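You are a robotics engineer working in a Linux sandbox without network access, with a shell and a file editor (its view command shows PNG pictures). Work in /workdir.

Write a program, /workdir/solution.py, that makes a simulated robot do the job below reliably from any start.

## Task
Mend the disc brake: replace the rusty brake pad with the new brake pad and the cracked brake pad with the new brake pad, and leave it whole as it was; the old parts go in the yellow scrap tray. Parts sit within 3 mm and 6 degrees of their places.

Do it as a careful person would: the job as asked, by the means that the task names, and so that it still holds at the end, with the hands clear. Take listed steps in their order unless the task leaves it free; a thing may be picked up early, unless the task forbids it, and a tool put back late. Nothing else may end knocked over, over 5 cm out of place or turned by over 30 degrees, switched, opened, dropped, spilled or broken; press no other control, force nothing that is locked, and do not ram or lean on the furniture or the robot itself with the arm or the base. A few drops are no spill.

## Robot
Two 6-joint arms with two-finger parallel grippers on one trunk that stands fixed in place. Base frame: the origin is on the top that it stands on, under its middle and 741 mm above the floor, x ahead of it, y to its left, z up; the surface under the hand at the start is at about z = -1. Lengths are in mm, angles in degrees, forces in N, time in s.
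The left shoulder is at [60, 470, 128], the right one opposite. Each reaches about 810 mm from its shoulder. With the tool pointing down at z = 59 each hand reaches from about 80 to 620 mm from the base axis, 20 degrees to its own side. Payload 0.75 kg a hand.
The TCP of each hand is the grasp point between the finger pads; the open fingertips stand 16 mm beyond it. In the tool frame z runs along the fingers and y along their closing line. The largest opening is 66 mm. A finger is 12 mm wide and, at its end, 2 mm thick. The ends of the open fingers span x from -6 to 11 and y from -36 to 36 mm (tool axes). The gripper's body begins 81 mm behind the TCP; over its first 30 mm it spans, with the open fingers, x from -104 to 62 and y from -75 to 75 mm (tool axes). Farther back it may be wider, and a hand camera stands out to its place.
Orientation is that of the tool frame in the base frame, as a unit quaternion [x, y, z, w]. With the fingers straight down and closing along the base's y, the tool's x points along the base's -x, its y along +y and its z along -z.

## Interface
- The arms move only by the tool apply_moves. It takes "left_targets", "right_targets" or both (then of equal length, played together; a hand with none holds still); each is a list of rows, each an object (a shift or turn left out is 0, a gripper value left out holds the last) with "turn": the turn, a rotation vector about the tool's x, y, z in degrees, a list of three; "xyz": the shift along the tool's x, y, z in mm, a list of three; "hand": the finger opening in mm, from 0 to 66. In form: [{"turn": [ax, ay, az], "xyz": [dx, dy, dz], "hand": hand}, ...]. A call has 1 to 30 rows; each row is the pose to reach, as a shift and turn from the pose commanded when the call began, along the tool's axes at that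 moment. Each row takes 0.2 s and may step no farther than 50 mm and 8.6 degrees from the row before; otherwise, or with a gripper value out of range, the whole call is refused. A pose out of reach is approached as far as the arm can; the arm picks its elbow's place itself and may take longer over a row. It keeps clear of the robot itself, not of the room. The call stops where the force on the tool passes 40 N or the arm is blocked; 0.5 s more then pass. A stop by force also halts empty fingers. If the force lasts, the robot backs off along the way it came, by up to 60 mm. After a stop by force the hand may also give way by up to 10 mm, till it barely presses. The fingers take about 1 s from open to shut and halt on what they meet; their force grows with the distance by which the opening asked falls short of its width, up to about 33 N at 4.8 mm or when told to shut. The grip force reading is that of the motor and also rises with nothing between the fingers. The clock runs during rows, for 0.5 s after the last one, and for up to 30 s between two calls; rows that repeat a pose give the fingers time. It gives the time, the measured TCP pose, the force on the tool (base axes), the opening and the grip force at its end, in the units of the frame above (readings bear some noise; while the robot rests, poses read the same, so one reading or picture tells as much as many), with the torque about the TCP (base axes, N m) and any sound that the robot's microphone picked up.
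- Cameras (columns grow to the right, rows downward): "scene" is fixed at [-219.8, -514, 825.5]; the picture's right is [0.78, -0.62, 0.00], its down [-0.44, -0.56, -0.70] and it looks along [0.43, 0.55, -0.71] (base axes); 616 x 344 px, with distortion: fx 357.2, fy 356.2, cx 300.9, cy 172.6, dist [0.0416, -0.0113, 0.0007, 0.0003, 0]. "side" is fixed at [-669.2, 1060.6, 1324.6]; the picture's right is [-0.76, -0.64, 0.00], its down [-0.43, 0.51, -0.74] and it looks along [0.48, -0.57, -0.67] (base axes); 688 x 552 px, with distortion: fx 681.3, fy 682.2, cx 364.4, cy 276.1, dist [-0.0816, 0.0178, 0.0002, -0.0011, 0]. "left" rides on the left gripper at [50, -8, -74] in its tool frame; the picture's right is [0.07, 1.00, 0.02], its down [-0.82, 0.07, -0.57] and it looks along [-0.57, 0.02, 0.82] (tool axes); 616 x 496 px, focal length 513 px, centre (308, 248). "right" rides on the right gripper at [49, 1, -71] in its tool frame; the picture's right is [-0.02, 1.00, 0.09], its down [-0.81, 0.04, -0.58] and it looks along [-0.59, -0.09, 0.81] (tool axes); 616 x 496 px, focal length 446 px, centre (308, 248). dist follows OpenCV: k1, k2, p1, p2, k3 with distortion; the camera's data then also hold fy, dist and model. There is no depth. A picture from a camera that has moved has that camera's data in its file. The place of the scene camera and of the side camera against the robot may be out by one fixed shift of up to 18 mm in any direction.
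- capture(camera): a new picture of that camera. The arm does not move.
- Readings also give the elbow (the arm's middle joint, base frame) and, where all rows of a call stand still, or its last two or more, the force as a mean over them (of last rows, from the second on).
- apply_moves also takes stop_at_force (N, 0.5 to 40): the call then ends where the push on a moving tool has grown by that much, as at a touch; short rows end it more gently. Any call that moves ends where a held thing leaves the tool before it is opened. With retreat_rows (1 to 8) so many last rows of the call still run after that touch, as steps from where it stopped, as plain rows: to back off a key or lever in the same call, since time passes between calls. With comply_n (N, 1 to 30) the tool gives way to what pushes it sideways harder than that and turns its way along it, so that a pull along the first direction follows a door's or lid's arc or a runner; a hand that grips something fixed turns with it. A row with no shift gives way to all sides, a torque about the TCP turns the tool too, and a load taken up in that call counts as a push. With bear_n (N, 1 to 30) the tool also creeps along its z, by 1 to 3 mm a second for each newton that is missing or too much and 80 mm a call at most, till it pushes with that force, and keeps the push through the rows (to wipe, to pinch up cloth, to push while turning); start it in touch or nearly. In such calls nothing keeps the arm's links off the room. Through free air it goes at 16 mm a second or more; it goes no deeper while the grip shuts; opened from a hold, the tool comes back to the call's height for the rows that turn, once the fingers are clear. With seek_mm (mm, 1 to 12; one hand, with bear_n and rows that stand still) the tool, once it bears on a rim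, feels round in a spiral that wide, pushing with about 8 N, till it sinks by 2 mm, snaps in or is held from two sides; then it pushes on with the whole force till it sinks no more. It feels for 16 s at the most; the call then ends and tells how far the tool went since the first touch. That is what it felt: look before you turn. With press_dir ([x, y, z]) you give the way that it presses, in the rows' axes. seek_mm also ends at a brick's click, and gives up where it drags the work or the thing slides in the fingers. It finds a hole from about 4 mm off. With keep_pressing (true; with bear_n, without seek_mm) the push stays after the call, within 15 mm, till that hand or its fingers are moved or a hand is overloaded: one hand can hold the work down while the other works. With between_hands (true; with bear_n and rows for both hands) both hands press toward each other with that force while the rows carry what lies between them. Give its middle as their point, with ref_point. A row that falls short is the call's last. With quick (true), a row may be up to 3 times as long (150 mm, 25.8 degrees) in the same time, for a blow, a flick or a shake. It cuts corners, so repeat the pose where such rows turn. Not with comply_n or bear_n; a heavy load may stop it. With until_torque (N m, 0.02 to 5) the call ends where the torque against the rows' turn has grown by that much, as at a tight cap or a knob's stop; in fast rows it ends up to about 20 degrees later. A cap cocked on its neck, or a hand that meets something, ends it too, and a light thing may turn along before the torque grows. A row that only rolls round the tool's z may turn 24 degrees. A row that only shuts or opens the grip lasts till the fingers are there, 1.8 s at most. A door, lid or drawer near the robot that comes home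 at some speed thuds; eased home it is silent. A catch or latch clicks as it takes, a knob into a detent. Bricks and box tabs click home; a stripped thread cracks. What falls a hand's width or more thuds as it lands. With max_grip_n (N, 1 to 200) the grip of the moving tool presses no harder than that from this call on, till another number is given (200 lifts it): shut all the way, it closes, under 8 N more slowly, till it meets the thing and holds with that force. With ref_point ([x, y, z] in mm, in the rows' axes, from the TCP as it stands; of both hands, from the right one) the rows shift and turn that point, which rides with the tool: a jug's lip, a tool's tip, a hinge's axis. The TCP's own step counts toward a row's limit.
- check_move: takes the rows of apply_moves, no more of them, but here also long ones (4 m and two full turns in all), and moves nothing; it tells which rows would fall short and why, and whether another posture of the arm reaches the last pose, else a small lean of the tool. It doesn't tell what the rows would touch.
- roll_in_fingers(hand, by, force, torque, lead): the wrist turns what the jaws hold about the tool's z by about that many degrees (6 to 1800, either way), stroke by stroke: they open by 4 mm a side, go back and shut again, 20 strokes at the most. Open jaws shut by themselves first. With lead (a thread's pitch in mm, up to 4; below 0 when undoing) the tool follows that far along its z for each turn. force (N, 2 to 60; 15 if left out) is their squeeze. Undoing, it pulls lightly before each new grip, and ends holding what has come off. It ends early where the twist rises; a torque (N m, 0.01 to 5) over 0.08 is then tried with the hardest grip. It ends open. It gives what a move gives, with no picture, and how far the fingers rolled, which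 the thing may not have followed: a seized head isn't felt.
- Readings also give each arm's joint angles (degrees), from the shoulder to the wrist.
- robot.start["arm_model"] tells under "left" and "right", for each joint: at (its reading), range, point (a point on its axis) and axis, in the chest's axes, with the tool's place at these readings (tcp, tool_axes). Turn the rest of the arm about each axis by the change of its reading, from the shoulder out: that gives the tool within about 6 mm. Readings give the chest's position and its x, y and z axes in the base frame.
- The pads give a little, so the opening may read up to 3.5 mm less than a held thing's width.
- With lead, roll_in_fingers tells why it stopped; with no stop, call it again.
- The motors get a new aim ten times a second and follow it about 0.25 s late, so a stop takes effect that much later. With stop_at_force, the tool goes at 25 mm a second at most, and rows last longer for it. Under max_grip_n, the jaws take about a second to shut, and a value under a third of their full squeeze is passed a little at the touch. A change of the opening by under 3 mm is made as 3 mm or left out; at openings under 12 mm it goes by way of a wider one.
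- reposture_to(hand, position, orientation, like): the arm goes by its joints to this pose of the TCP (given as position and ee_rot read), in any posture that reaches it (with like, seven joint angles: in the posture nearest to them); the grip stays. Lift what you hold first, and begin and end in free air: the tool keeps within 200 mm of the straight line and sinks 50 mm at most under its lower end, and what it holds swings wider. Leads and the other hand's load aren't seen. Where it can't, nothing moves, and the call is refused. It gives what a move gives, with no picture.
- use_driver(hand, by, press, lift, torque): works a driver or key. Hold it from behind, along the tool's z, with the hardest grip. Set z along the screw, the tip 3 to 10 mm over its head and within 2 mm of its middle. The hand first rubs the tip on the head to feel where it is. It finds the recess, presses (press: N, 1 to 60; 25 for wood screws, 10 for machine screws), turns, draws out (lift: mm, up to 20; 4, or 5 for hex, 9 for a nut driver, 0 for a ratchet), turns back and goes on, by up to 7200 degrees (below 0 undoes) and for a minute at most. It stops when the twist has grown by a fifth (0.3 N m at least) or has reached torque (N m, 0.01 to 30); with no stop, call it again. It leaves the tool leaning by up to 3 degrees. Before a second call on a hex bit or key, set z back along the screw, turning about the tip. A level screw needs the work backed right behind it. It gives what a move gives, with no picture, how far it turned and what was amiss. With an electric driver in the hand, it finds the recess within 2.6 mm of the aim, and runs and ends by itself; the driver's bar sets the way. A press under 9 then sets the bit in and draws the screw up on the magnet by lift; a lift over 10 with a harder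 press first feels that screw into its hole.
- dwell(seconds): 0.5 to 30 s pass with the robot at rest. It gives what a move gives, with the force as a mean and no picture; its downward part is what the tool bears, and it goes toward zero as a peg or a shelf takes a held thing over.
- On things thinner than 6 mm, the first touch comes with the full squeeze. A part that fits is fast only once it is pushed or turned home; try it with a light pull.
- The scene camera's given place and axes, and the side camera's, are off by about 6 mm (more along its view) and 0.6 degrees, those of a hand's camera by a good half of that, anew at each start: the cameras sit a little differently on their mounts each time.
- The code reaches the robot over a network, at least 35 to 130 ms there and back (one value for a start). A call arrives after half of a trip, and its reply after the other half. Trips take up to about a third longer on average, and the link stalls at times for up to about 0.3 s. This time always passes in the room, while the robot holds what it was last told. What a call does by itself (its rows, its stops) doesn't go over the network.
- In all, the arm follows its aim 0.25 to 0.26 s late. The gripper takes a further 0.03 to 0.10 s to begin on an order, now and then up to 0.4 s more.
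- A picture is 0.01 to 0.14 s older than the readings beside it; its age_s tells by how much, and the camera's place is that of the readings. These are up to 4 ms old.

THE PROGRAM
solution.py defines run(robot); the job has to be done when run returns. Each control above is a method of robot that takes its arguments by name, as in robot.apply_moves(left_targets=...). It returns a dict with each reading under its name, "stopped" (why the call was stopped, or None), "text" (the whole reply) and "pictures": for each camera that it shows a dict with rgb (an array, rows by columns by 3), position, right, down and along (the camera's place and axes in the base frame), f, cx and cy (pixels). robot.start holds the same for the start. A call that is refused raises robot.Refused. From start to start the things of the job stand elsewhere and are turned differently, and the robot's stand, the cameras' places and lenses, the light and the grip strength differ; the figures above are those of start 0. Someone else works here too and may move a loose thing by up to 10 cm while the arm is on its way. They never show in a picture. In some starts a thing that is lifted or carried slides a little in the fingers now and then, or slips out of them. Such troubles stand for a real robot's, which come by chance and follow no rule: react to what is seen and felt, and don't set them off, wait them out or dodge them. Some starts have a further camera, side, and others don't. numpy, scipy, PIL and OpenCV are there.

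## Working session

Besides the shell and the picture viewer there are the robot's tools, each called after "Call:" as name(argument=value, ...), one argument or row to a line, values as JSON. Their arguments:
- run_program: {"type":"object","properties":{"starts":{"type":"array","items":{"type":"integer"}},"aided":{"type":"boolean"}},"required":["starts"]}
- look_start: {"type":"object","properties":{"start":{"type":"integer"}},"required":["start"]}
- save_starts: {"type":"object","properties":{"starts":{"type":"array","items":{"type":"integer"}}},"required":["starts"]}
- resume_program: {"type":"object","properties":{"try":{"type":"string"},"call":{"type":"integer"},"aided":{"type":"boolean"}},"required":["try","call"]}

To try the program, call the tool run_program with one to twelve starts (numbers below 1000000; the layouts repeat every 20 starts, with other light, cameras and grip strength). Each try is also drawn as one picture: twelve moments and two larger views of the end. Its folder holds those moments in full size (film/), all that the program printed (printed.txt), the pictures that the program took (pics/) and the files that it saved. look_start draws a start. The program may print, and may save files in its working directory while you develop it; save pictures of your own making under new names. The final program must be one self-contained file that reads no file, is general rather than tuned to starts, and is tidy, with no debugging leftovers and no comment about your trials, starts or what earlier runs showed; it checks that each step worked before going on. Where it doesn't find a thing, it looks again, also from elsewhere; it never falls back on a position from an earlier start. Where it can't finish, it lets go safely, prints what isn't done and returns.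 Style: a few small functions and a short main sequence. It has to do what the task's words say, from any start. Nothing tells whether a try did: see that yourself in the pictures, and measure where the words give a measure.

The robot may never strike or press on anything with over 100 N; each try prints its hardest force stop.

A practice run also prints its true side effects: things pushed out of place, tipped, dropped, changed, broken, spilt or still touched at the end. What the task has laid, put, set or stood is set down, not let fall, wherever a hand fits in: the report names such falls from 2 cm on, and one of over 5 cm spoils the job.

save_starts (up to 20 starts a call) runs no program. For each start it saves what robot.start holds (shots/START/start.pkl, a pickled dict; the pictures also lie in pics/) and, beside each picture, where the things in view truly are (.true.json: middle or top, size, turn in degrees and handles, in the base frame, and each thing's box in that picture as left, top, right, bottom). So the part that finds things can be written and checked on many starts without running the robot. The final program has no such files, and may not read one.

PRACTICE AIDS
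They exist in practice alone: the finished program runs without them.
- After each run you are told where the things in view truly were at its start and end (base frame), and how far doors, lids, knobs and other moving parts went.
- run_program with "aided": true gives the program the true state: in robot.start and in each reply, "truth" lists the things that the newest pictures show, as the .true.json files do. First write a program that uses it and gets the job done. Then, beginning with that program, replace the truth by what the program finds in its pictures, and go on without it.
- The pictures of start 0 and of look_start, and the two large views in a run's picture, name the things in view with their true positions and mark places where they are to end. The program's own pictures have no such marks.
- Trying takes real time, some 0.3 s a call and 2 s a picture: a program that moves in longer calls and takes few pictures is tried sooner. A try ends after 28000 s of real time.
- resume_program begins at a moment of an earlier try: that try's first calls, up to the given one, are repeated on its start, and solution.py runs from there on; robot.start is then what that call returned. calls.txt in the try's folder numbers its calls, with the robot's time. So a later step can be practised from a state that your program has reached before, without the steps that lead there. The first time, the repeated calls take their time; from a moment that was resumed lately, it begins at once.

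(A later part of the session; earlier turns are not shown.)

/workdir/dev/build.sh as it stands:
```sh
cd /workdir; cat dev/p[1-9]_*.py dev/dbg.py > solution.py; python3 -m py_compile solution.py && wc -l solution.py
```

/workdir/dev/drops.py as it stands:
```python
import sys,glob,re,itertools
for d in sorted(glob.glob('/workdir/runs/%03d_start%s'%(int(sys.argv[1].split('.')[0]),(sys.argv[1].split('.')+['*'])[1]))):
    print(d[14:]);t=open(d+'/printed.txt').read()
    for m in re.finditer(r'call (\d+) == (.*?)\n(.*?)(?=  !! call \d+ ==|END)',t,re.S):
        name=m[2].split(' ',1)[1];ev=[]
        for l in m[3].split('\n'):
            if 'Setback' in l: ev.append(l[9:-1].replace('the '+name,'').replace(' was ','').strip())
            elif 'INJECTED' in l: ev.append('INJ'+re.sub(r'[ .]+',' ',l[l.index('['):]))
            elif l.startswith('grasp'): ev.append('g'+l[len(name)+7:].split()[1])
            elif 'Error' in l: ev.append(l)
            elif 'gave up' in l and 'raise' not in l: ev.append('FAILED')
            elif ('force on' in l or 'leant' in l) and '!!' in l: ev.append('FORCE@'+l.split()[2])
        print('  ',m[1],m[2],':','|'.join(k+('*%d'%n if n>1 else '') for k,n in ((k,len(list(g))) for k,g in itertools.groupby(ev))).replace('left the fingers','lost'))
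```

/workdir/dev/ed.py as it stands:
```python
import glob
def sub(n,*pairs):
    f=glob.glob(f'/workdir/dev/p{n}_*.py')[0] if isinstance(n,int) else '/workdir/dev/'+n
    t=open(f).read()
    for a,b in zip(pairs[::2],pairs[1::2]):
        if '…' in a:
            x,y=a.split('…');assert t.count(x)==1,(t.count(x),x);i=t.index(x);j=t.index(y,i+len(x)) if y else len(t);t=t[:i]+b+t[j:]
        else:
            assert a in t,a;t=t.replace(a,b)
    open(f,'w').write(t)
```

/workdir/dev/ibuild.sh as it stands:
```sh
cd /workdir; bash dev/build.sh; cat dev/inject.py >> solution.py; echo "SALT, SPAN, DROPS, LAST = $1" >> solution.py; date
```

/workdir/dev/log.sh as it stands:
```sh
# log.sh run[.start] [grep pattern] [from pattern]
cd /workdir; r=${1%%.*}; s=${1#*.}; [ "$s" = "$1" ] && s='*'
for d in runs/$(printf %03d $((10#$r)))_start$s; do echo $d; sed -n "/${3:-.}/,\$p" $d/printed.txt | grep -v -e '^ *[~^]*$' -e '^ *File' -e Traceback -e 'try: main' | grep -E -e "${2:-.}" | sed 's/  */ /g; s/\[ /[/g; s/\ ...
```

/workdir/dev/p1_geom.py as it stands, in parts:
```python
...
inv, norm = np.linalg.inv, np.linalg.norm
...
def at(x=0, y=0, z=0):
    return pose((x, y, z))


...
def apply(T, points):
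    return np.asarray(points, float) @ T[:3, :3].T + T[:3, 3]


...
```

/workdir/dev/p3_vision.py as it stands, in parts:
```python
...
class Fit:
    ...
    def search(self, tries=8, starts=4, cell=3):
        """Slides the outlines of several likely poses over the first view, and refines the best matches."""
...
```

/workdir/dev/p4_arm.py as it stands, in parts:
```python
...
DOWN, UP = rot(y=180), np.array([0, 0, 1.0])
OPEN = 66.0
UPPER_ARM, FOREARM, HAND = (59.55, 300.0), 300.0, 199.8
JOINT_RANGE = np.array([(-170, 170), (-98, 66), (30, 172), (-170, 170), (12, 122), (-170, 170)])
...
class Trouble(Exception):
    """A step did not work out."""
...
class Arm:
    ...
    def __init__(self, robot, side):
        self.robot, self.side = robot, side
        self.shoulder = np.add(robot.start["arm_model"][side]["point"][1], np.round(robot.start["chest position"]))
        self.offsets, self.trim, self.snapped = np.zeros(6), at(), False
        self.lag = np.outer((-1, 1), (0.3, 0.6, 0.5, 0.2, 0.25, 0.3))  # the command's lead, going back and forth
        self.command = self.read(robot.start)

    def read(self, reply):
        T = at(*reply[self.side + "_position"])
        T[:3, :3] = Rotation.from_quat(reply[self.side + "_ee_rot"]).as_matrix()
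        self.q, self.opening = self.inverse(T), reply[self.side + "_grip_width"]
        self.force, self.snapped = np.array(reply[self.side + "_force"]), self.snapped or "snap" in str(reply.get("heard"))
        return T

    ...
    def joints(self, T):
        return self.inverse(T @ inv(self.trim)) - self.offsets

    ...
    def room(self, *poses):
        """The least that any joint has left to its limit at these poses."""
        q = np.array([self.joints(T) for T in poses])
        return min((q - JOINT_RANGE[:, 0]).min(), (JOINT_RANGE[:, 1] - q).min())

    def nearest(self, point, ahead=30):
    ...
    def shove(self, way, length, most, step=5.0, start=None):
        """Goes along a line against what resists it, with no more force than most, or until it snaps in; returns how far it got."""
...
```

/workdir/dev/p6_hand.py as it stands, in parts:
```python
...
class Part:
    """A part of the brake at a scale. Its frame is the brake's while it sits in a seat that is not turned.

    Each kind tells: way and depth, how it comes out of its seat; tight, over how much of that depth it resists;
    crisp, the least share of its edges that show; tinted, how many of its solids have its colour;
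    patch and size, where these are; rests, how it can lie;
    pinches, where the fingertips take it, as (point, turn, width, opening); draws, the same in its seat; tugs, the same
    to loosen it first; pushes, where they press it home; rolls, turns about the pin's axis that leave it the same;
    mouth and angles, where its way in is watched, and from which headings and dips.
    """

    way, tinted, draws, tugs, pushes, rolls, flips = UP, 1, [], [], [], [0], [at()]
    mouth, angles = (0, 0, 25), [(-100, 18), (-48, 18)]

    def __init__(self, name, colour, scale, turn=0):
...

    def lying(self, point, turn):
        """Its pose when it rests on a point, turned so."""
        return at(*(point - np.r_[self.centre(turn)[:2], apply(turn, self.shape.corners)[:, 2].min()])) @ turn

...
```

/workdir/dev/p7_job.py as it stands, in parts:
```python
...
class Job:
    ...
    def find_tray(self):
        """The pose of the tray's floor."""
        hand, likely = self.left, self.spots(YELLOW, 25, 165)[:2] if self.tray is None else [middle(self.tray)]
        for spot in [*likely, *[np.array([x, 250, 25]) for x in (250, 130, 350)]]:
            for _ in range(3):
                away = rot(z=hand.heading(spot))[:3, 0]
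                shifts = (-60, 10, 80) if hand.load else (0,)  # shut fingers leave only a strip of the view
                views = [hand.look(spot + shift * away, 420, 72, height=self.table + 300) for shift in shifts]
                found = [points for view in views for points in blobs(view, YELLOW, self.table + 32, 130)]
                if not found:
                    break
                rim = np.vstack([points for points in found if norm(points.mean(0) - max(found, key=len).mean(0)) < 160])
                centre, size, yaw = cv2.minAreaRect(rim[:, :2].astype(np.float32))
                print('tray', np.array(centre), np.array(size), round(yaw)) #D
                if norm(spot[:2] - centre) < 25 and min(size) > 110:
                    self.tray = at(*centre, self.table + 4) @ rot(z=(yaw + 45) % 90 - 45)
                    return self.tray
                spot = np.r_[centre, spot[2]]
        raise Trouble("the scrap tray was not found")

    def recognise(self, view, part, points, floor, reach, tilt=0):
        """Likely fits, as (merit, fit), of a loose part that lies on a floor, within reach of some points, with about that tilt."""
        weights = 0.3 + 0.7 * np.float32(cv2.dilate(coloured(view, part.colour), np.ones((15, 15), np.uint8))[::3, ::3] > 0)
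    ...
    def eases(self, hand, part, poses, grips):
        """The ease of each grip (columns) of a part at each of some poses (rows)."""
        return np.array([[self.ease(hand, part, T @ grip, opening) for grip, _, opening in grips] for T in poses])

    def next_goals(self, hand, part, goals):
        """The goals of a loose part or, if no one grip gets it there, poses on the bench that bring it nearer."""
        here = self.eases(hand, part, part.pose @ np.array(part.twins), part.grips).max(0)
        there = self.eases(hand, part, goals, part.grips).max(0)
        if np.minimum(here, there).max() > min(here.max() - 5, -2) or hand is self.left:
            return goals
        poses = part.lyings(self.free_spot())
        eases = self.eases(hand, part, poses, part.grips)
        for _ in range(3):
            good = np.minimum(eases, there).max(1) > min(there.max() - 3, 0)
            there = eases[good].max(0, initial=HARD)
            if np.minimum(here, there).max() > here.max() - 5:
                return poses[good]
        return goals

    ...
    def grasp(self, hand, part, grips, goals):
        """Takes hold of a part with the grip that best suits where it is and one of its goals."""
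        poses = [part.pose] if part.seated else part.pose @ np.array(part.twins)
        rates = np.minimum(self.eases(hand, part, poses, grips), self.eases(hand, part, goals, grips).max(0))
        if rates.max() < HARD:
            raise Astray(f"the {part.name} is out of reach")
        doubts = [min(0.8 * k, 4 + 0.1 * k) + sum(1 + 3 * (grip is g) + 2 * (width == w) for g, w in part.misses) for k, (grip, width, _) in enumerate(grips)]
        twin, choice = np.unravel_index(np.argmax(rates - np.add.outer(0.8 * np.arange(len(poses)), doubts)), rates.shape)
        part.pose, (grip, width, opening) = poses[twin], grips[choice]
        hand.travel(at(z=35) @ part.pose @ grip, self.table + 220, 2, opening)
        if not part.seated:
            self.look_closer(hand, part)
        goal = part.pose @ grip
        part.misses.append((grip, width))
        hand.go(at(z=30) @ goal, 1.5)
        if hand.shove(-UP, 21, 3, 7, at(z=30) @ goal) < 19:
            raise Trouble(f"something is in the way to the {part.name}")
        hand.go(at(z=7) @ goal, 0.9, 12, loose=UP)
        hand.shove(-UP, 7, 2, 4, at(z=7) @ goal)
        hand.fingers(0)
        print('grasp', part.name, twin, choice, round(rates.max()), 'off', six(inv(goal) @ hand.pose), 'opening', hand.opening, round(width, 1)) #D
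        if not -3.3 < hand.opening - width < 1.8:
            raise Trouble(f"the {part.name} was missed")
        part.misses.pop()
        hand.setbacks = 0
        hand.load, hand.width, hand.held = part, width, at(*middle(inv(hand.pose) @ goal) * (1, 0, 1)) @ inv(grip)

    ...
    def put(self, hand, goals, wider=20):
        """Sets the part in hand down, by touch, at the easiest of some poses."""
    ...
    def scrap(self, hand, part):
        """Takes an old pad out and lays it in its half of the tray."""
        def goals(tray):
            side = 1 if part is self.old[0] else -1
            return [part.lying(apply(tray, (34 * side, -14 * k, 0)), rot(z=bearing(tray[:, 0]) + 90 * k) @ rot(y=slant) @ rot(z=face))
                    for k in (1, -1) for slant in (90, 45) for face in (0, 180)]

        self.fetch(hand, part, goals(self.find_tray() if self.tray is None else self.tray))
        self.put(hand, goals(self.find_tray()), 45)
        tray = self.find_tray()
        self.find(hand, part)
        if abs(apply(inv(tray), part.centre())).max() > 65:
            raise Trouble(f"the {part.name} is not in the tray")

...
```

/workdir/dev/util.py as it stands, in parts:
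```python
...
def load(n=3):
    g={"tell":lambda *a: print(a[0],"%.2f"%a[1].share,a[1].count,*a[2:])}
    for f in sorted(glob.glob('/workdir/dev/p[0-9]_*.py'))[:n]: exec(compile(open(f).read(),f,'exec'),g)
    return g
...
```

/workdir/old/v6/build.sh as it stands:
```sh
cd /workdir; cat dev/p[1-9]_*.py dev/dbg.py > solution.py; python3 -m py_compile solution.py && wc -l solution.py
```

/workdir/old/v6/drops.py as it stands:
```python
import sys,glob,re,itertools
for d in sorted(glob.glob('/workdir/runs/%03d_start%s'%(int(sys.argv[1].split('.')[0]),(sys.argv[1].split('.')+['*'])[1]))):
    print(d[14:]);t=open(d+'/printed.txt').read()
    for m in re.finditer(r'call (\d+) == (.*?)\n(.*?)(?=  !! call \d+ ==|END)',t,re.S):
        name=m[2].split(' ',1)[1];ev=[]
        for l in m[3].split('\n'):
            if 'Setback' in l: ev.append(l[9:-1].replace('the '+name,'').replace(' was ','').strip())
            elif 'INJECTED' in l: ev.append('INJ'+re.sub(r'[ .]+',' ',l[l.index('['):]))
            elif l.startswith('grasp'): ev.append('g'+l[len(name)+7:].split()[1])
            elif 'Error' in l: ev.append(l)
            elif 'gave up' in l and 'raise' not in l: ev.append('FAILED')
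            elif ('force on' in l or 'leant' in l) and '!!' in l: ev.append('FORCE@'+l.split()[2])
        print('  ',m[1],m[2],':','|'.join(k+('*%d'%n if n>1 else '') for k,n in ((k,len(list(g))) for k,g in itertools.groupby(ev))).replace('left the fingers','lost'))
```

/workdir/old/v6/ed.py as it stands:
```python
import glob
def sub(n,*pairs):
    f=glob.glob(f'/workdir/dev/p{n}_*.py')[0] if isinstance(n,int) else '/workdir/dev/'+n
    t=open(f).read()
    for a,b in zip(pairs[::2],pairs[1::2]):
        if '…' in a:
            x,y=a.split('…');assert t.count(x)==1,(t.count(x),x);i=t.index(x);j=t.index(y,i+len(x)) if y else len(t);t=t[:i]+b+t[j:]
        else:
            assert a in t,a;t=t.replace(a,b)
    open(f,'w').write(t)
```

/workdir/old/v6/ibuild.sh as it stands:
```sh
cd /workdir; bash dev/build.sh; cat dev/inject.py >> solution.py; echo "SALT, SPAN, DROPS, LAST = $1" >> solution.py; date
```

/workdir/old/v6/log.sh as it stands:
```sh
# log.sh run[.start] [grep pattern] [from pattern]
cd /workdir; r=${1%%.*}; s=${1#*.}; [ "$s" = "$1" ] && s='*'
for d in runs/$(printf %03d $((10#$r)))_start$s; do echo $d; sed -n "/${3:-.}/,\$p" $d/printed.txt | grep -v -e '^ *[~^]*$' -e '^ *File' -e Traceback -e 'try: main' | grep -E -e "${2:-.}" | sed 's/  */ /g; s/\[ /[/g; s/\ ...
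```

View /workdir/pics/a.png

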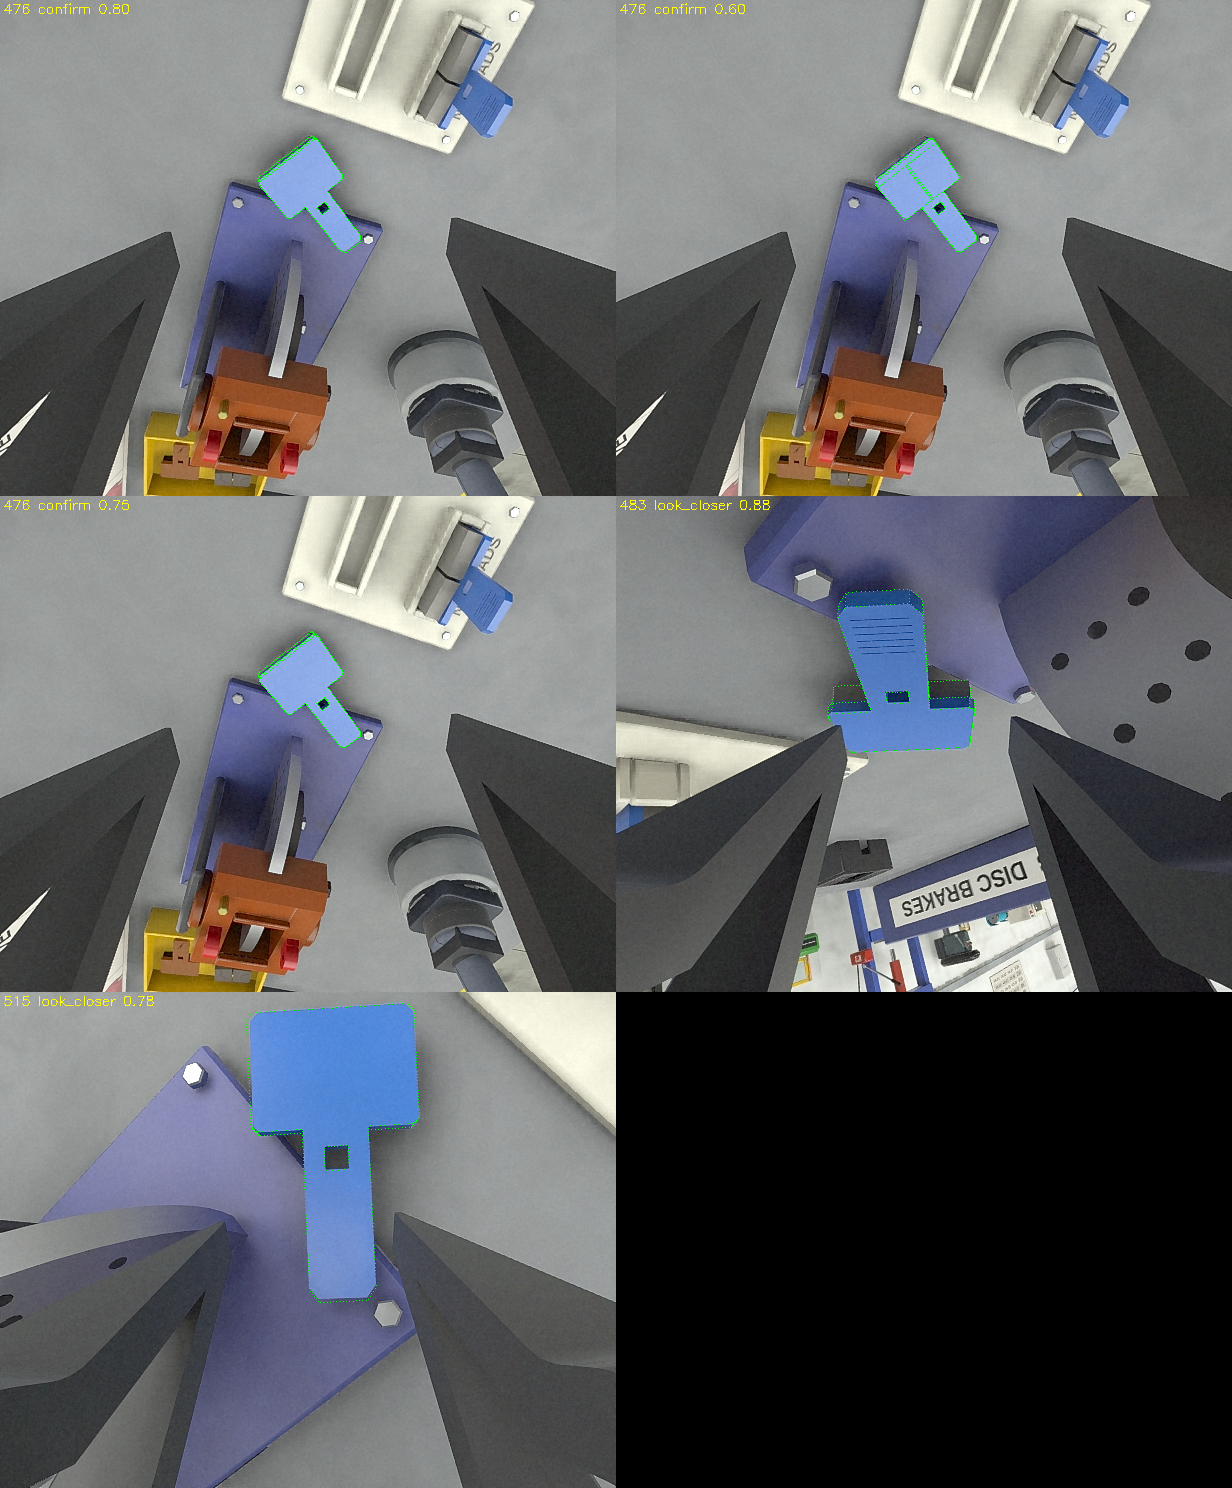

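```bash
cd /workdir && bash dev/log.sh 30.69 'grasp|Setback|confirm.*fill|close|sunk' 'install pad pin' | head -22| cut -c1-200; python3 - <<'E'
import pickle,numpy as np
LOG,_=pickle.load(open('runs/030_start69/log.pkl','rb'))
last=None
for e in LOG:
    if 740<e['n']<850:
        for t in e['r'].get('truth') or []:
            if t['name']=='pad pin' and (t['centre'],t['yaw'])!=last:
                last=(t['centre'],t['yaw']); print(e['n'],last,t['tilt'],t['foot_top_z'])
E
```

```text
runs/030_start69
719 confirm [-1.5 0.1 -0.1 -0.1 -0.8 -0.3] share 0.71 416 fill 0.87 110 [373.4 -495.2 -4.9] [-0.1 -0.6 0.8]
 sunk 5.7
721 look_closer [0.1 4.9 0 -0.5 0.5 0.6] share 0.66 412 
 close 97.96575981047961 0.8864325964456004 [370.5 -492.9 0.9]
grasp pad pin 0 0 5 off [0.1 2.2 1.4 -0.2 0.3 -0.4] opening 15.0 16.4
Setback: the pad pin left the fingers.
758 confirm [-0.1 0 -0.3 0.2 0.4 -0.2] share 0.66 419 fill 0.81 89 [428.8 -610 5.5] [-0.1 -0.4 0.9]
 sunk -4.9
765 look_closer [4.2 -3.3 -0.1 -0.8 0.2 1.1] share 0.54 404 
 close 54.70876360511757 0.8203853325046613 [432.3 -613.2 4.7]
grasp pad pin 0 0 5 off [-0.2 -0.1 -2.6 0 0.2 -0.3] opening 0.0 16.4
Setback: the pad pin was missed.
798 confirm [-0.1 0.5 -0.3 1.4 0.1 0.4] share 0.82 415 fill 0.86 150 [432.5 -608.5 -9.4] [-0.1 -0.6 0.8]
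 sunk 9.4
802 look_closer [4.9 6.9 -0.5 2 0 2.3] share 0.52 324 
 close 12.954074413439935 0.8922697368421053 [430.9 -602.7 1]
grasp pad pin 0 1 5 off [2.4 2.5 -5.9 -0.5 0.3 0.1] opening 0.0 16.4
Setback: the pad pin was missed.
832 confirm [-0.2 0.2 -0.3 0.6 -0.1 0.2] share 0.81 419 fill 0.86 154 [445.2 -611.4 -8.8] [-0.1 -0.5 0.9]
 sunk 8.1
837 look_closer [0.6 -4.7 -0.1 1.2 -0 0.8] share 0.63 383 
741 ([429.0, -605.0, -1.0], -106.0) 87 [-11.0, 8.0]
781 ([425.0, -604.0, 0.0], 169.0) 90 [-7.0, 8.0]
782 ([425.0, -604.0, 0.0], 170.0) 90 [-7.0, 8.0]
783 ([425.0, -604.0, 0.0], 171.0) 90 [-7.0, 8.0]
784 ([425.0, -604.0, 0.0], 173.0) 90 [-7.0, 8.0]
785 ([425.0, -603.0, -1.0], -106.0) 87 [-11.0, 8.0]
814 ([431.0, -605.0, -2.0], -87.0) 87 [-12.0, 8.0]
815 ([431.0, -605.0, -2.0], -88.0) 87 [-12.0, 8.0]
816 ([431.0, -605.0, -2.0], -87.0) 87 [-12.0, 8.0]
818 ([438.0, -607.0, -1.0], -103.0) 87 [-11.0, 8.0]
848 ([437.0, -606.0, 3.0], -8.0) 92 [-8.0, 15.0]
849 ([436.0, -606.0, 30.0], -8.0) 92 [18.0, 42.0]
```

```bash
cd /workdir/dev && cat > /tmp/e.py <<'E'
from ed import sub
sub(4,'''        self.shoulder = np.add(robot.start["arm_model"][side]["point"][1], np.round(robot.start["chest position"]))
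''','''        self.chest = np.round(robot.start["chest position"])
        self.shoulder = self.chest + robot.start["arm_model"][side]["point"][1]
''',
'''        """The least that any joint has left to its limit at these poses."""
        q = np.array([self.joints(T) for T in poses])
        return min((q - JOINT_RANGE[:, 0]).min(), (JOINT_RANGE[:, 1] - q).min())
''','''        """The least that any joint has left to its limit, or the wrist to the chest, at these poses."""
        q = np.array([self.joints(T) for T in poses])
        wrist = min(norm(apply(T, (0, 0, -HAND)) - self.chest) for T in poses)
        return min((q - JOINT_RANGE[:, 0]).min(), (JOINT_RANGE[:, 1] - q).min(), wrist - CHEST_RADIUS)
''',
'UPPER_ARM, FOREARM, HAND = (59.55, 300.0), 300.0, 199.8','UPPER_ARM, FOREARM, HAND, CHEST_RADIUS = (59.55, 300.0), 300.0, 199.8, 130')
sub(6,'''    crisp, the least share of its edges that show; tinted, how many of its solids have its colour;
    patch and size, where these are; rests, how it can lie;
''','''    crisp and faint, the least share of its edges that show where it is sought and where it is expected;
    tinted, how many of its solids have its colour; patch and size, where these are;
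    rests, how it can lie; flips, poses that look much alike;
''',
'''    def lying(self, point, turn):''','''    def doubts(self, grips):
        """How much the misses so far speak against each of some grips."""
        return np.array([sum(1 + 3 * (grip is g) + 2 * (width == w) for g, w in self.misses) for grip, width, _ in grips])

    def lying(self, point, turn):''')
sub(7,'''        here = self.eases(hand, part, part.pose @ np.array(part.twins), part.grips).max(0)
''','''        doubts = part.doubts(part.grips)
        here = self.eases(hand, part, part.pose @ np.array(part.twins), part.grips).max(0) - doubts + doubts.min()
''',
'''        doubts = [min(0.8 * k, 4 + 0.1 * k) + sum(1 + 3 * (grip is g) + 2 * (width == w) for g, w in part.misses) for k, (grip, width, _) in enumerate(grips)]
''','''        doubts = part.doubts(grips) + [min(0.8 * k, 4 + 0.1 * k) for k in range(len(grips))]
''',
'''        hand.shove(-UP, 7, 2, 4, at(z=7) @ goal)
''','''        to_bench = apply(goal, (0, 0, 16))[2] < self.table + 5
        hand.shove(-UP, 15 if to_bench else 7, 2, 4, at(z=7) @ goal)
''',
'''                spot = np.r_[centre, spot[2]]
        raise Trouble("the scrap tray was not found")
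''','''                spot = np.r_[centre, spot[2]]
        if self.tray is None or not hand.load:
            raise Trouble("the scrap tray was not found")
        return self.tray
''',
'''        """The pose of the tray's floor."""''','''        """The pose of the tray's floor; if the hand's load hides it from everywhere, as it was last seen."""''',
'''self.put(hand, goals(self.find_tray()), 45)''','''self.put(hand, goals(self.find_tray()), 45 if hand.width < 16 else 8)''')
E
PYTHONPATH=. python3 /tmp/e.py; cd ..; grep -n "misses" dev/p[67]*.py; bash dev/build.sh
```

```text
dev/p6_hand.py:101:        self.pose, self.seated, self.screens, self.misses = None, False, [], []
dev/p6_hand.py:107:        """How much the misses so far speak against each of some grips."""
dev/p6_hand.py:108:        return np.array([sum(1 + 3 * (grip is g) + 2 * (width == w) for g, w in self.misses) for grip, width, _ in grips])
dev/p7_job.py:67:        def misses(x):
dev/p7_job.py:75:        x = least_squares(misses, np.zeros(29), loss="soft_l1", f_scale=2).x
dev/p7_job.py:76:        misses(x)  # leaves the arms with these errors
dev/p7_job.py:77:        r = misses(x) #D
dev/p7_job.py:301:        part.misses.append((grip, width))
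dev/p7_job.py:312:        part.misses.pop()
1312 solution.py
```

```bash
cd /workdir && sed -i 's/part.misses.pop()/part.misses.clear()/' dev/p7_job.py && bash dev/ibuild.sh "3, (5,150), ('cracked','new','install pad'), 'none'"; cat dev/inject.py
```

```text
1312 solution.py
# test aid: lets parts go during a carry, to exercise the recovery
PLAN = {}
_send = Hand.send
def _inject(self, path, hand=None):
    if self.load and self.load.name in PLAN:
        pts = np.array([middle(self.pose)] + [middle(self.tool(q - self.lag.mean(0))) for q in path]); d = np.cumsum(norm(np.diff(pts, axis=0), axis=1))
        if len(path) > 2 and not self.load.seated:
            if d[-1] > PLAN[self.load.name]:
                cut = int(np.searchsorted(d, PLAN.pop(self.load.name))) + 1
                path = list(path)[:cut]; path += [path[-1] + RNG.normal(size=6) * (.7, .7, .7, 2, 2, 3)] * 2; plain = self.robot.apply_moves; wide = min(self.opening + 16, 66)
                def patched(**kw):
                    for r in kw[self.side + '_targets'][-3:]: r['hand'] = wide
                    return plain(**kw)
                self.robot.apply_moves = patched
                Arm.send(self, path); del self.robot.apply_moves
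                path = [path[-1]]; Arm.send(self, path * 5, 0)
                print('  !! call', self.robot.n, 'INJECTED', self.load.name, middle(self.pose).round())
            else: PLAN[self.load.name] -= d[-1]
    return _send(self, path, hand)
Hand.send = _inject
_persist = Job.persist
def _p(self, step, hand, part):
    global RNG
    if 'RNG' not in globals(): RNG = np.random.default_rng(int(self.robot.start['pictures']['left']['rgb'].sum()) + SALT)
    PLAN.clear()
    if any(w in step.__name__ + ' ' + part.name for w in DROPS): PLAN[part.name] = RNG.uniform(*SPAN)
    print('  !! call', self.robot.n, '==', step.__name__, part.name)
    _persist(self, step, hand, part)
    if step.__name__ + ' ' + part.name == LAST: raise Trouble('TEST OVER')
Job.persist = _p
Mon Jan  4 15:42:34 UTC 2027
```

Call:
run_program(
  starts=[74,70,76,77,78,79],
  aided=true,
)

```text
start 74: the program ran to its end; ended at 2448 s after 1063 calls; force stops 0; side effects: none; picture: runs/032_start74/film.png
truly, at the start (base frame, mm): new brake pad middle [168.0, -267.0, 44.0], turned -87.0 degrees; new brake pad middle [203.0, -270.0, 44.0], turned -85.0 degrees; pad pin middle [191.0, -6.0, 132.0], turned -87.0 degrees; pad cover middle [201.0, -5.0, 138.0], turned -87.0 degrees; rusty brake pad middle [189.0, -6.0, 129.0], turned -87.0 degrees; cracked brake pad middle [213.0, -4.0, 129.0], turned 93.0 degrees; yellow scrap tray top [189.0, 274.0, -6.0], turned -82.0 degrees; leaflet middle [394.0, 287.0, 124.0], turned -84.0 degrees; scrap tray middle [189.0, 274.0, 7.0], turned -82.0 degrees; hydraulic fluid bottle middle [653.0, -120.0, 92.0], turned -67.0 degrees
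truly, at the end (base frame, mm): new brake pad middle [214.0, -4.0, 129.0], turned 93.0 degrees; new brake pad middle [188.0, -5.0, 129.0], turned -87.0 degrees; pad pin middle [191.0, -6.0, 132.0], turned -87.0 degrees; pad cover middle [389.0, -383.0, 6.0], turned 163.0 degrees; rusty brake pad middle [225.0, 282.0, 1.0], turned -170.0 degrees; cracked brake pad middle [156.0, 283.0, 1.0], turned 10.0 degrees; yellow scrap tray top [189.0, 274.0, -6.0], turned -82.0 degrees; leaflet middle [394.0, 287.0, 124.0], turned -84.0 degrees; scrap tray middle [189.0, 274.0, 7.0], turned -82.0 degrees

start 70: the program ran to its end; ended at 1949 s after 1052 calls; force stops 0; side effects: brake pin on the floor; picture: runs/032_start70/film.png
truly, at the start (base frame, mm): new brake pad middle [191.0, -258.0, 55.0], turned -82.0 degrees; new brake pad middle [249.0, -250.0, 55.0], turned -82.0 degrees; pad pin middle [192.0, 4.0, 147.0], turned -82.0 degrees; pad cover middle [203.0, 6.0, 154.0], turned -82.0 degrees; rusty brake pad middle [191.0, 4.0, 145.0], turned -82.0 degrees; cracked brake pad middle [216.0, 8.0, 145.0], turned 98.0 degrees; yellow scrap tray top [172.0, 268.0, 3.0], turned -91.0 degrees; scrap tray middle [172.0, 268.0, 16.0], turned -91.0 degrees; hydraulic fluid bottle middle [623.0, -17.0, 102.0], turned -105.0 degrees; leaflet middle [493.0, 394.0, 123.0], turned -77.0 degrees
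truly, at the end (base frame, mm): new brake pad middle [216.0, 7.0, 145.0], turned 98.0 degrees; new brake pad middle [192.0, 4.0, 145.0], turned -82.0 degrees; pad pin middle [415.0, -758.0, -735.0], turned 101.0 degrees; pad cover middle [408.0, -409.0, 16.0], turned 178.0 degrees; rusty brake pad middle [208.0, 275.0, 10.0], turned 179.0 degrees; cracked brake pad middle [139.0, 291.0, 10.0], turned -179.0 degrees; yellow scrap tray top [172.0, 269.0, 3.0], turned -91.0 degrees; scrap tray middle [172.0, 269.0, 16.0], turned -91.0 degrees; leaflet middle [493.0, 394.0, 123.0], turned -77.0 degrees

start 76: the program ran to its end; ended at 1205 s after 662 calls; force stops 0; side effects: none; picture: runs/032_start76/film.png
truly, at the start (base frame, mm): new brake pad middle [173.0, -246.0, 53.0], turned -101.0 degrees; new brake pad middle [209.0, -256.0, 53.0], turned -101.0 degrees; pad pin middle [261.0, 1.0, 142.0], turned -101.0 degrees; pad cover middle [272.0, -1.0, 149.0], turned -101.0 degrees; rusty brake pad middle [260.0, 1.0, 139.0], turned -101.0 degrees; cracked brake pad middle [284.0, -4.0, 139.0], turned 79.0 degrees; yellow scrap tray top [319.0, 286.0, 2.0], turned -104.0 degrees; leaflet middle [543.0, 201.0, 129.0], turned -108.0 degrees; scrap tray middle [319.0, 286.0, 16.0], turned -104.0 degrees; hydraulic fluid bottle middle [618.0, -181.0, 105.0], turned -111.0 degrees
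truly, at the end (base frame, mm): new brake pad middle [285.0, -3.0, 139.0], turned 78.0 degrees; new brake pad middle [199.0, -250.0, 53.0], turned -97.0 degrees; pad pin middle [373.0, -501.0, 3.0], turned -91.0 degrees; pad cover middle [406.0, -395.0, 14.0], turned 179.0 degrees; rusty brake pad middle [356.0, 274.0, 9.0], turned -14.0 degrees; cracked brake pad middle [288.0, 290.0, 9.0], turned 164.0 degrees; yellow scrap tray top [320.0, 286.0, 2.0], turned -104.0 degrees; scrap tray middle [320.0, 286.0, 16.0], turned -104.0 degrees; leaflet middle [543.0, 201.0, 129.0], turned -108.0 degrees

start 77: the program ran to its end; ended at 866 s after 472 calls; force stops 0; side effects: brake old1 was dropped, not set down; picture: runs/032_start77/film.png
truly, at the start (base frame, mm): new brake pad middle [302.0, -268.0, 51.0], turned -87.0 degrees; new brake pad middle [360.0, -264.0, 51.0], turned -87.0 degrees; pad pin middle [324.0, -6.0, 143.0], turned -87.0 degrees; pad cover middle [335.0, -5.0, 150.0], turned -87.0 degrees; rusty brake pad middle [322.0, -6.0, 141.0], turned -87.0 degrees; cracked brake pad middle [348.0, -5.0, 141.0], turned 93.0 degrees; yellow scrap tray top [326.0, 263.0, -1.0], turned -77.0 degrees; scrap tray middle [326.0, 263.0, 13.0], turned -77.0 degrees
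truly, at the end (base frame, mm): new brake pad middle [302.0, -268.0, 51.0], turned -87.0 degrees; new brake pad middle [360.0, -264.0, 51.0], turned -87.0 degrees; pad pin middle [464.0, -451.0, 1.0], turned -88.0 degrees; pad cover middle [329.0, -395.0, 12.0], turned -149.0 degrees; rusty brake pad middle [356.0, 275.0, 6.0], turned 12.0 degrees; cracked brake pad middle [570.0, 148.0, 2.0], turned 143.0 degrees; scrap tray middle [326.0, 263.0, 13.0], turned -77.0 degrees

start 78: the program ran to its end; ended at 1288 s after 808 calls; force stops 1, the hardest at 40 N; side effects: none; picture: runs/032_start78/film.png
truly, at the start (base frame, mm): new brake pad middle [195.0, -373.0, 49.0], turned -94.0 degrees; new brake pad middle [231.0, -392.0, 49.0], turned -96.0 degrees; pad pin middle [251.0, -117.0, 143.0], turned -94.0 degrees; pad cover middle [263.0, -117.0, 150.0], turned -94.0 degrees; rusty brake pad middle [250.0, -117.0, 140.0], turned -94.0 degrees; cracked brake pad middle [276.0, -118.0, 140.0], turned 86.0 degrees; yellow scrap tray top [283.0, 164.0, -4.0], turned -104.0 degrees; brake cleaner can middle [679.0, 452.0, 100.0], turned -85.0 degrees; scrap tray middle [283.0, 164.0, 10.0], turned -104.0 degrees
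truly, at the end (base frame, mm): new brake pad middle [275.0, -119.0, 140.0], turned 86.0 degrees; new brake pad middle [336.0, -456.0, -2.0], turned 120.0 degrees; pad pin middle [383.0, -516.0, -3.0], turned -89.0 degrees; pad cover middle [428.0, -410.0, 8.0], turned -180.0 degrees; rusty brake pad middle [317.0, 164.0, 3.0], turned -18.0 degrees; cracked brake pad middle [249.0, 179.0, 3.0], turned 161.0 degrees; yellow scrap tray top [283.0, 164.0, -4.0], turned -104.0 degrees; scrap tray middle [283.0, 164.0, 10.0], turned -104.0 degrees; leaflet middle [568.0, 176.0, 131.0], turned -77.0 degrees

start 79: the program ran to its end; ended at 1718 s after 654 calls; force stops 0; side effects: none; picture: runs/032_start79/film.png
truly, at the start (base frame, mm): new brake pad middle [277.0, -258.0, 46.0], turned -90.0 degrees; new brake pad middle [333.0, -258.0, 46.0], turned -90.0 degrees; pad pin middle [314.0, 2.0, 134.0], turned -90.0 degrees; pad cover middle [325.0, 2.0, 141.0], turned -90.0 degrees; rusty brake pad middle [312.0, 2.0, 132.0], turned -90.0 degrees; cracked brake pad middle [337.0, 2.0, 132.0], turned 90.0 degrees; yellow scrap tray top [295.0, 290.0, -4.0], turned -95.0 degrees; scrap tray middle [295.0, 290.0, 10.0], turned -95.0 degrees; leaflet middle [588.0, 281.0, 132.0], turned -98.0 degrees
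truly, at the end (base frame, mm): new brake pad middle [277.0, -258.0, 46.0], turned -90.0 degrees; new brake pad middle [333.0, -258.0, 46.0], turned -90.0 degrees; pad pin middle [394.0, -500.0, -3.0], turned -89.0 degrees; pad cover middle [444.0, -406.0, 8.0], turned -180.0 degrees; rusty brake pad middle [334.0, 292.0, 3.0], turned -7.0 degrees; cracked brake pad middle [287.0, 17.0, 141.0], turned 89.0 degrees; yellow scrap tray top [295.0, 290.0, -4.0], turned -95.0 degrees; scrap tray middle [295.0, 290.0, 10.0], turned -95.0 degrees; leaflet middle [588.0, 281.0, 132.0], turned -98.0 degrees
```

```bash
cd /workdir && bash dev/build.sh; python3 dev/drops.py 32
```

```text
1312 solution.py
032_start70
   29 park pad cover : g0
   77 park pad pin : g0*2
   168 scrap rusty pad : g1
   236 scrap cracked pad : g0|INJ[224 11 332 ]|lost|something is in the way to|g6
   392 install new rear pad : g1|INJ[ 235 -242 201 ]|lost|g1
   507 install new front pad : g11|INJ[ 182 -199 154 ]|lost|is out of reach|the left armstopped|is out of reach*5|g11|g7|g0
   826 install pad pin : g0|INJ[ 344 -504 148 ]|lost|not found*8|FAILED
032_start74
   29 park pad cover : g0
   77 park pad pin : g0*2
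   165 scrap rusty pad : g1
   229 scrap cracked pad : g0|INJ[215 -2 233 ]|lost|g0
   330 install new rear pad : g1|INJ[ 162 -271 167 ]|lost|g11|g7
   488 install new front pad : g0|INJ[ 195 -269 106 ]|lost|is out of reach|g1
   614 install pad pin : g0|INJ[ 315 -519 142 ]|lost|g0
   767 install pad cover : g0|INJ[ 418 -385 166 ]|lost|g0|missed|is out of reach|g1|missed|not found*3|g2|missed|not found|FAILED
032_start76
   29 park pad cover : g0
   78 park pad pin : g0*2
   176 scrap rusty pad : g1
   238 scrap cracked pad : g0|INJ[306 -6 328 ]|lost|g1|missed|g6
   394 install new rear pad : g1|INJ[ 217 -242 154 ]|lost|g1
   537 install new front pad : has moved|is out of reach*8|FAILED
032_start77
   29 park pad cover : g0|lost|g0
   113 park pad pin : g0*2
   209 scrap rusty pad : g1
   264 scrap cracked pad : g0|INJ[352 34 307 ]|lost|is out of reach*8|FAILED
032_start78
   29 park pad cover : g0
   74 park pad pin : g0*2
   149 scrap rusty pad : g3
   206 scrap cracked pad : g4|INJ[ 288 -109 254 ]|lost|g4
   315 install new rear pad : g1|INJ[ 233 -391 211 ]|lost|g1
   419 install new front pad : g11|INJ[ 168 -295 112 ]|lost|g11|g7|the right armstopped|FORCE@606|the right armstopped|g13|something is in the way to|the right armstopped|is out of reach|the left armstopped|is out of reach*2|FAILED
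032_start79
   29 park pad cover : g0
   76 park pad pin : g1|g0
   154 scrap rusty pad : g1
   213 scrap cracked pad : g0|INJ[337 -2 333 ]|lost|g0|missed|g0|missed|not found|is out of reach|not found*4|FAILED
```

```bash
cd /workdir && cat > /tmp/slips.py <<'E'
import glob,re,pickle,numpy as np
n=0
for d in sorted(glob.glob('runs/0*_start*')):
    if int(d[5:8])<19: continue
    try: t=open(d+'/printed.txt').read().split('\n')
    except: continue
    LOG=None;n+=1
    for i,l in enumerate(t):
        if 'left the fingers' in l and 'Setback' in l and not any('INJECTED' in x for x in t[max(i-4,0):i]):
            m=re.search(r'at call (\d+)',t[i+1]) 
            if not m: print(d,l); continue
            k=int(m.group(1))
            LOG=LOG or pickle.load(open(d+'/log.pkl','rb'))[0]
            e=[e for e in LOG if e['n']==k][0]; side=[s for s in('left','right') if s+'_targets' in e['kw']][0]
            print(d[5:],k,l[13:-18],np.round(e['r'][side+'_position']),'FAILED' if any('gave up on the '+l[13:-18] in x for x in t) else '')
print(n)
E
python3 /tmp/slips.py
```

```text
019_start0 146 rusty pad [153.  -8. 223.] FAILED
019_start10 99 pad pin [ 62.  -4. 170.] FAILED
019_start10 403 pad pin [ 118. -111.   55.] FAILED
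019_start17 143 rusty pad [320.   6. 217.] 
019_start9 106 pad pin [156.  18. 178.] 
021_start0 242 cracked pad [187.  -2. 232.] 
021_start10 412 pad pin [ 330. -477.  154.] 
021_start6 128 pad pin [147. -15. 148.] 
022_start1 220 rusty pad [222. 215.  24.] FAILED
023_start18 389 pad pin [ 395. -281.  147.] 
023_start2 264 new rear pad [ 118. -330.  189.] 
024_start22 489 new rear pad [236. -95. 194.] FAILED
024_start22 619 new front pad [ 145. -214.  137.] FAILED
024_start22 652 new front pad [ 146. -179.  188.] FAILED
024_start22 717 new front pad [ 438. -404.   50.] FAILED
024_start28 509 cracked pad [240. 319. 342.] 
024_start28 612 new rear pad [ 360. -236.  145.] 
024_start28 1057 pad pin [100.   6.  66.] FAILED
026_start23 116 pad cover [ 417. -414.  216.] 
026_start34 123 pad cover [ 440. -388.   99.] 
027_start2 386 new front pad [ 163. -263.  258.] FAILED
028_start56 623 pad cover [ 366. -488.  103.] 
029_start60 449 pad pin [ 360. -505.   47.] 
029_start62 506 pad pin [102. -70. 138.] 
029_start62 545 pad pin [149. -45. 192.] 
029_start65 145 pad pin [ 369. -311.   87.] 
032_start77 70 pad cover [ 425. -429.   50.] 
86
```

```bash
cd /workdir && bash dev/log.sh 32.76 'grasp|Setback|confirm.*fill|close|recognise' 'install new front' | head -16| cut -c1-200;  bash dev/log.sh 32.74 'grasp|Setback|confirm.*fill|close|shove' 'install pad cover' | head -36| cut -c1-200; cat > dev/where.py <<'E'
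import pickle,sys
r,s=sys.argv[1].split('.');name=sys.argv[2];a,b=map(int,sys.argv[3:5])
LOG,_=pickle.load(open(f'/workdir/runs/{int(r):03d}_start{s}/log.pkl','rb'))
seen=[]
for e in LOG:
    if a<=e['n']<=b:
        for t in e['r'].get('truth') or []:
            if name in t['name'] and 'centre' in t:
                k=t['centre']+[t['yaw']/3,t['tilt']/3]
                if not any(max(abs(x-y) for x,y in zip(k,o))<4 for o in seen[-2:]):
                    seen.append(k); print(e['n'],t['centre'],'yaw',t['yaw'],'tilt',t['tilt'],t['foot_top_z'])
E
python3 dev/where.py 32.74 cover 767 1100 | head -20
```

```text
runs/032_start76
540 recognise [1.4 -0.1 -10.3 -6.1 -1.1 -10.6] share 0.77 383 fill 0.90 new front pad 40 0 merit 99 [198.6 -242.5 36.8] [-0 0.1 1]
540 recognise [-32.9 11.6 1.1 5.5 -3.3 1.9] share 0.66 283 fill 0.67 new front pad 40 0 merit 37 [195.5 -259.8 48.2] [-0 -0.1 1]
540 recognise [72.8 34.4 -9.1 3.1 -1.6 -10.7] share 0.83 441 fill 0.86 new front pad 75 0 merit 123 [199.5 -237.4 38] [-0 -0.1 1]
540 recognise [-35.5 11 3.2 -7.3 2.4 8.3] share 0.61 410 fill 0.65 new front pad 75 0 merit 39 [193.6 -258.7 50.4] [0 0.1 1]
542 confirm [0.1 -0.1 0.2 -0.3 -0.3 0] share 0.70 471 fill 0.93 112 [199.6 -246 39.5] [-0.1 0.1 1]
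544 look_closer [-4.8 -5.2 -0 0.8 -0.5 3.1] share 0.39 140 
 close 0.0 0.6187248995983936 [198.8 -253.9 47.6]
Setback: the new front pad has moved.
Setback: the new front pad is out of reach.
Setback: the new front pad is out of reach.
Setback: the new front pad is out of reach.
Setback: the new front pad is out of reach.
Setback: the new front pad is out of reach.
Setback: the new front pad is out of reach.
Setback: the new front pad is out of reach.
runs/032_start74
772 confirm [0.2 0.1 -0.1 -0 0.1 -0] share 0.92 380 fill 0.99 234 [413.3 -395.1 7] [-0 0 1.]
777 look_closer [-0.1 -0.1 0.2 -0.3 0.2 -0.1] share 0.94 267 
 close 140.18666643066595 0.9076009922041106 [413.1 -395.4 7.7]
0.0/8.1 0.0/15.4 1.4/21.9 0.0/4.1 1.4/7.6 
grasp pad cover 0 0 5 off [1.6 4.2 1.2 -1.1 0.6 1.1] opening 44.6 45.5
Setback: the pad cover left the fingers.
0.0/6.0 0.0/13.5 0.0/20.5 0.0/4.9 1.2/9.3 
grasp pad cover 0 0 5 off [5.3 -4.8 1.3 1 1.1 -1.1] opening 31.7 45.5
Setback: the pad cover was missed.
846 confirm [-0.3 -0.2 0 0.1 0.1 0.4] share 0.44 314 fill 0.67 0 [374.6 -383.6 42.6] [0.3 1 0]
848 confirm [1.4 2.4 0.1 -1.1 -1.6 -0.3] share 0.34 428 fill 0.80 0 [371.2 -398.1 35.2] [0.2 0 -1]
850 confirm [2.8 0.7 0.2 0.1 0.5 -0.6] share 0.40 362 fill 0.85 0 [381 -400.9 9.4] [-0.4 -0.3 -0.8]
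852 confirm [-0.2 -0.4 -0.1 0.6 -0 0.4] share 0.37 380 fill 0.83 0 [375.9 -384.7 22.3] [-0.1 1 0.1]
856 confirm [1.1 -0.1 -0 -0.1 2.5 -0.4] share 0.90 215 fill 0.33 0 [253.4 13.3 0.8] [1 -0 0.1]
858 confirm [1.5 -0.3 -0 0.3 1.3 4.4] share 0.82 361 fill 0.46 57 [257.4 -14.7 33.7] [0.2 1 0.1]
Setback: the pad cover is out of reach.
0.0/8.9 0.0/16.2 1.4/24.0 0.0/6.0 
grasp pad cover 0 1 5 off [-0.6 2.3 -1.2 -0.4 -0.3 -0.3] opening 31.5 45.5
Setback: the pad cover was missed.
911 confirm [-0.1 -0.1 -0 -0 0 -0.3] share 0.21 380 fill 0.17 0 [211.1 145.8 29.8] [1 -0 -0.]
915 confirm [0 -0.5 0 0.1 -0 0.1] share 0.67 380 fill 0.10 0 [137.1 -8.6 34.3] [0.9 -0 -0.4]
Setback: the pad cover was not found.
942 confirm [0.2 -0 0 -0.2 -0.1 -0.5] share 0.45 314 fill 0.75 0 [373 -389.9 42.6] [0.3 0.9 0.2]
944 confirm [0.1 -0 0 -0.1 -0 -0.6] share 0.47 377 fill 0.76 0 [389.4 -385.4 27.1] [1 0.1 -0.1]
946 confirm [2 -0.3 -0.2 -1.2 -0.6 -2] share 0.35 428 fill 0.88 0 [393 -398.9 4.1] [-0 -0 -1.]
948 confirm [0.3 0.6 0.1 0.6 -0.4 -0] share 0.43 428 fill 0.87 0 [371.1 -392.4 1.7] [1 -0.1 0.1]
952 confirm [0.1 -1.6 -0.1 -0.2 0.1 0.2] share 0.82 360 fill 0.44 0 [258.2 -11.4 30.5] [0.2 1 0.1]
Setback: the pad cover was not found.
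973 confirm [0.2 0.2 0.1 -0.7 -0.4 0.9] share 0.36 428 fill 0.48 0 [264.2 126.9 97.2] [0.9 0.1 -0.4]
979 confirm [0.5 0.1 0.1 -0 -0.8 -0.1] share 0.14 380 fill 0.38 0 [126.3 3 31] [0.1 1 -0]
Setback: the pad cover was not found.
0.0/7.4 0.0/15.2 0.7/22.1 0.0/5.2 1.3/11.1 
grasp pad cover 0 2 5 off [4.4 -4.4 0.9 0.4 0.8 0] opening 32.0 45.5
Setback: the pad cover was missed.
1039 confirm [0.3 0.6 0.1 0.1 -0.8 0.3] share 0.11 428 fill 0.09 0 [294.6 60.5 30.2] [0.1 0.9 -0.5]
767 [414.0, -390.0, 6.0] yaw -179.0 tilt 0 [-10.0, 22.0]
791 [414.0, -385.0, 6.0] yaw -180.0 tilt 0 [-10.0, 22.0]
792 [413.0, -382.0, 33.0] yaw 180.0 tilt 1 [17.0, 50.0]
793 [389.0, -383.0, 6.0] yaw 163.0 tilt 0 [-10.0, 22.0]
```

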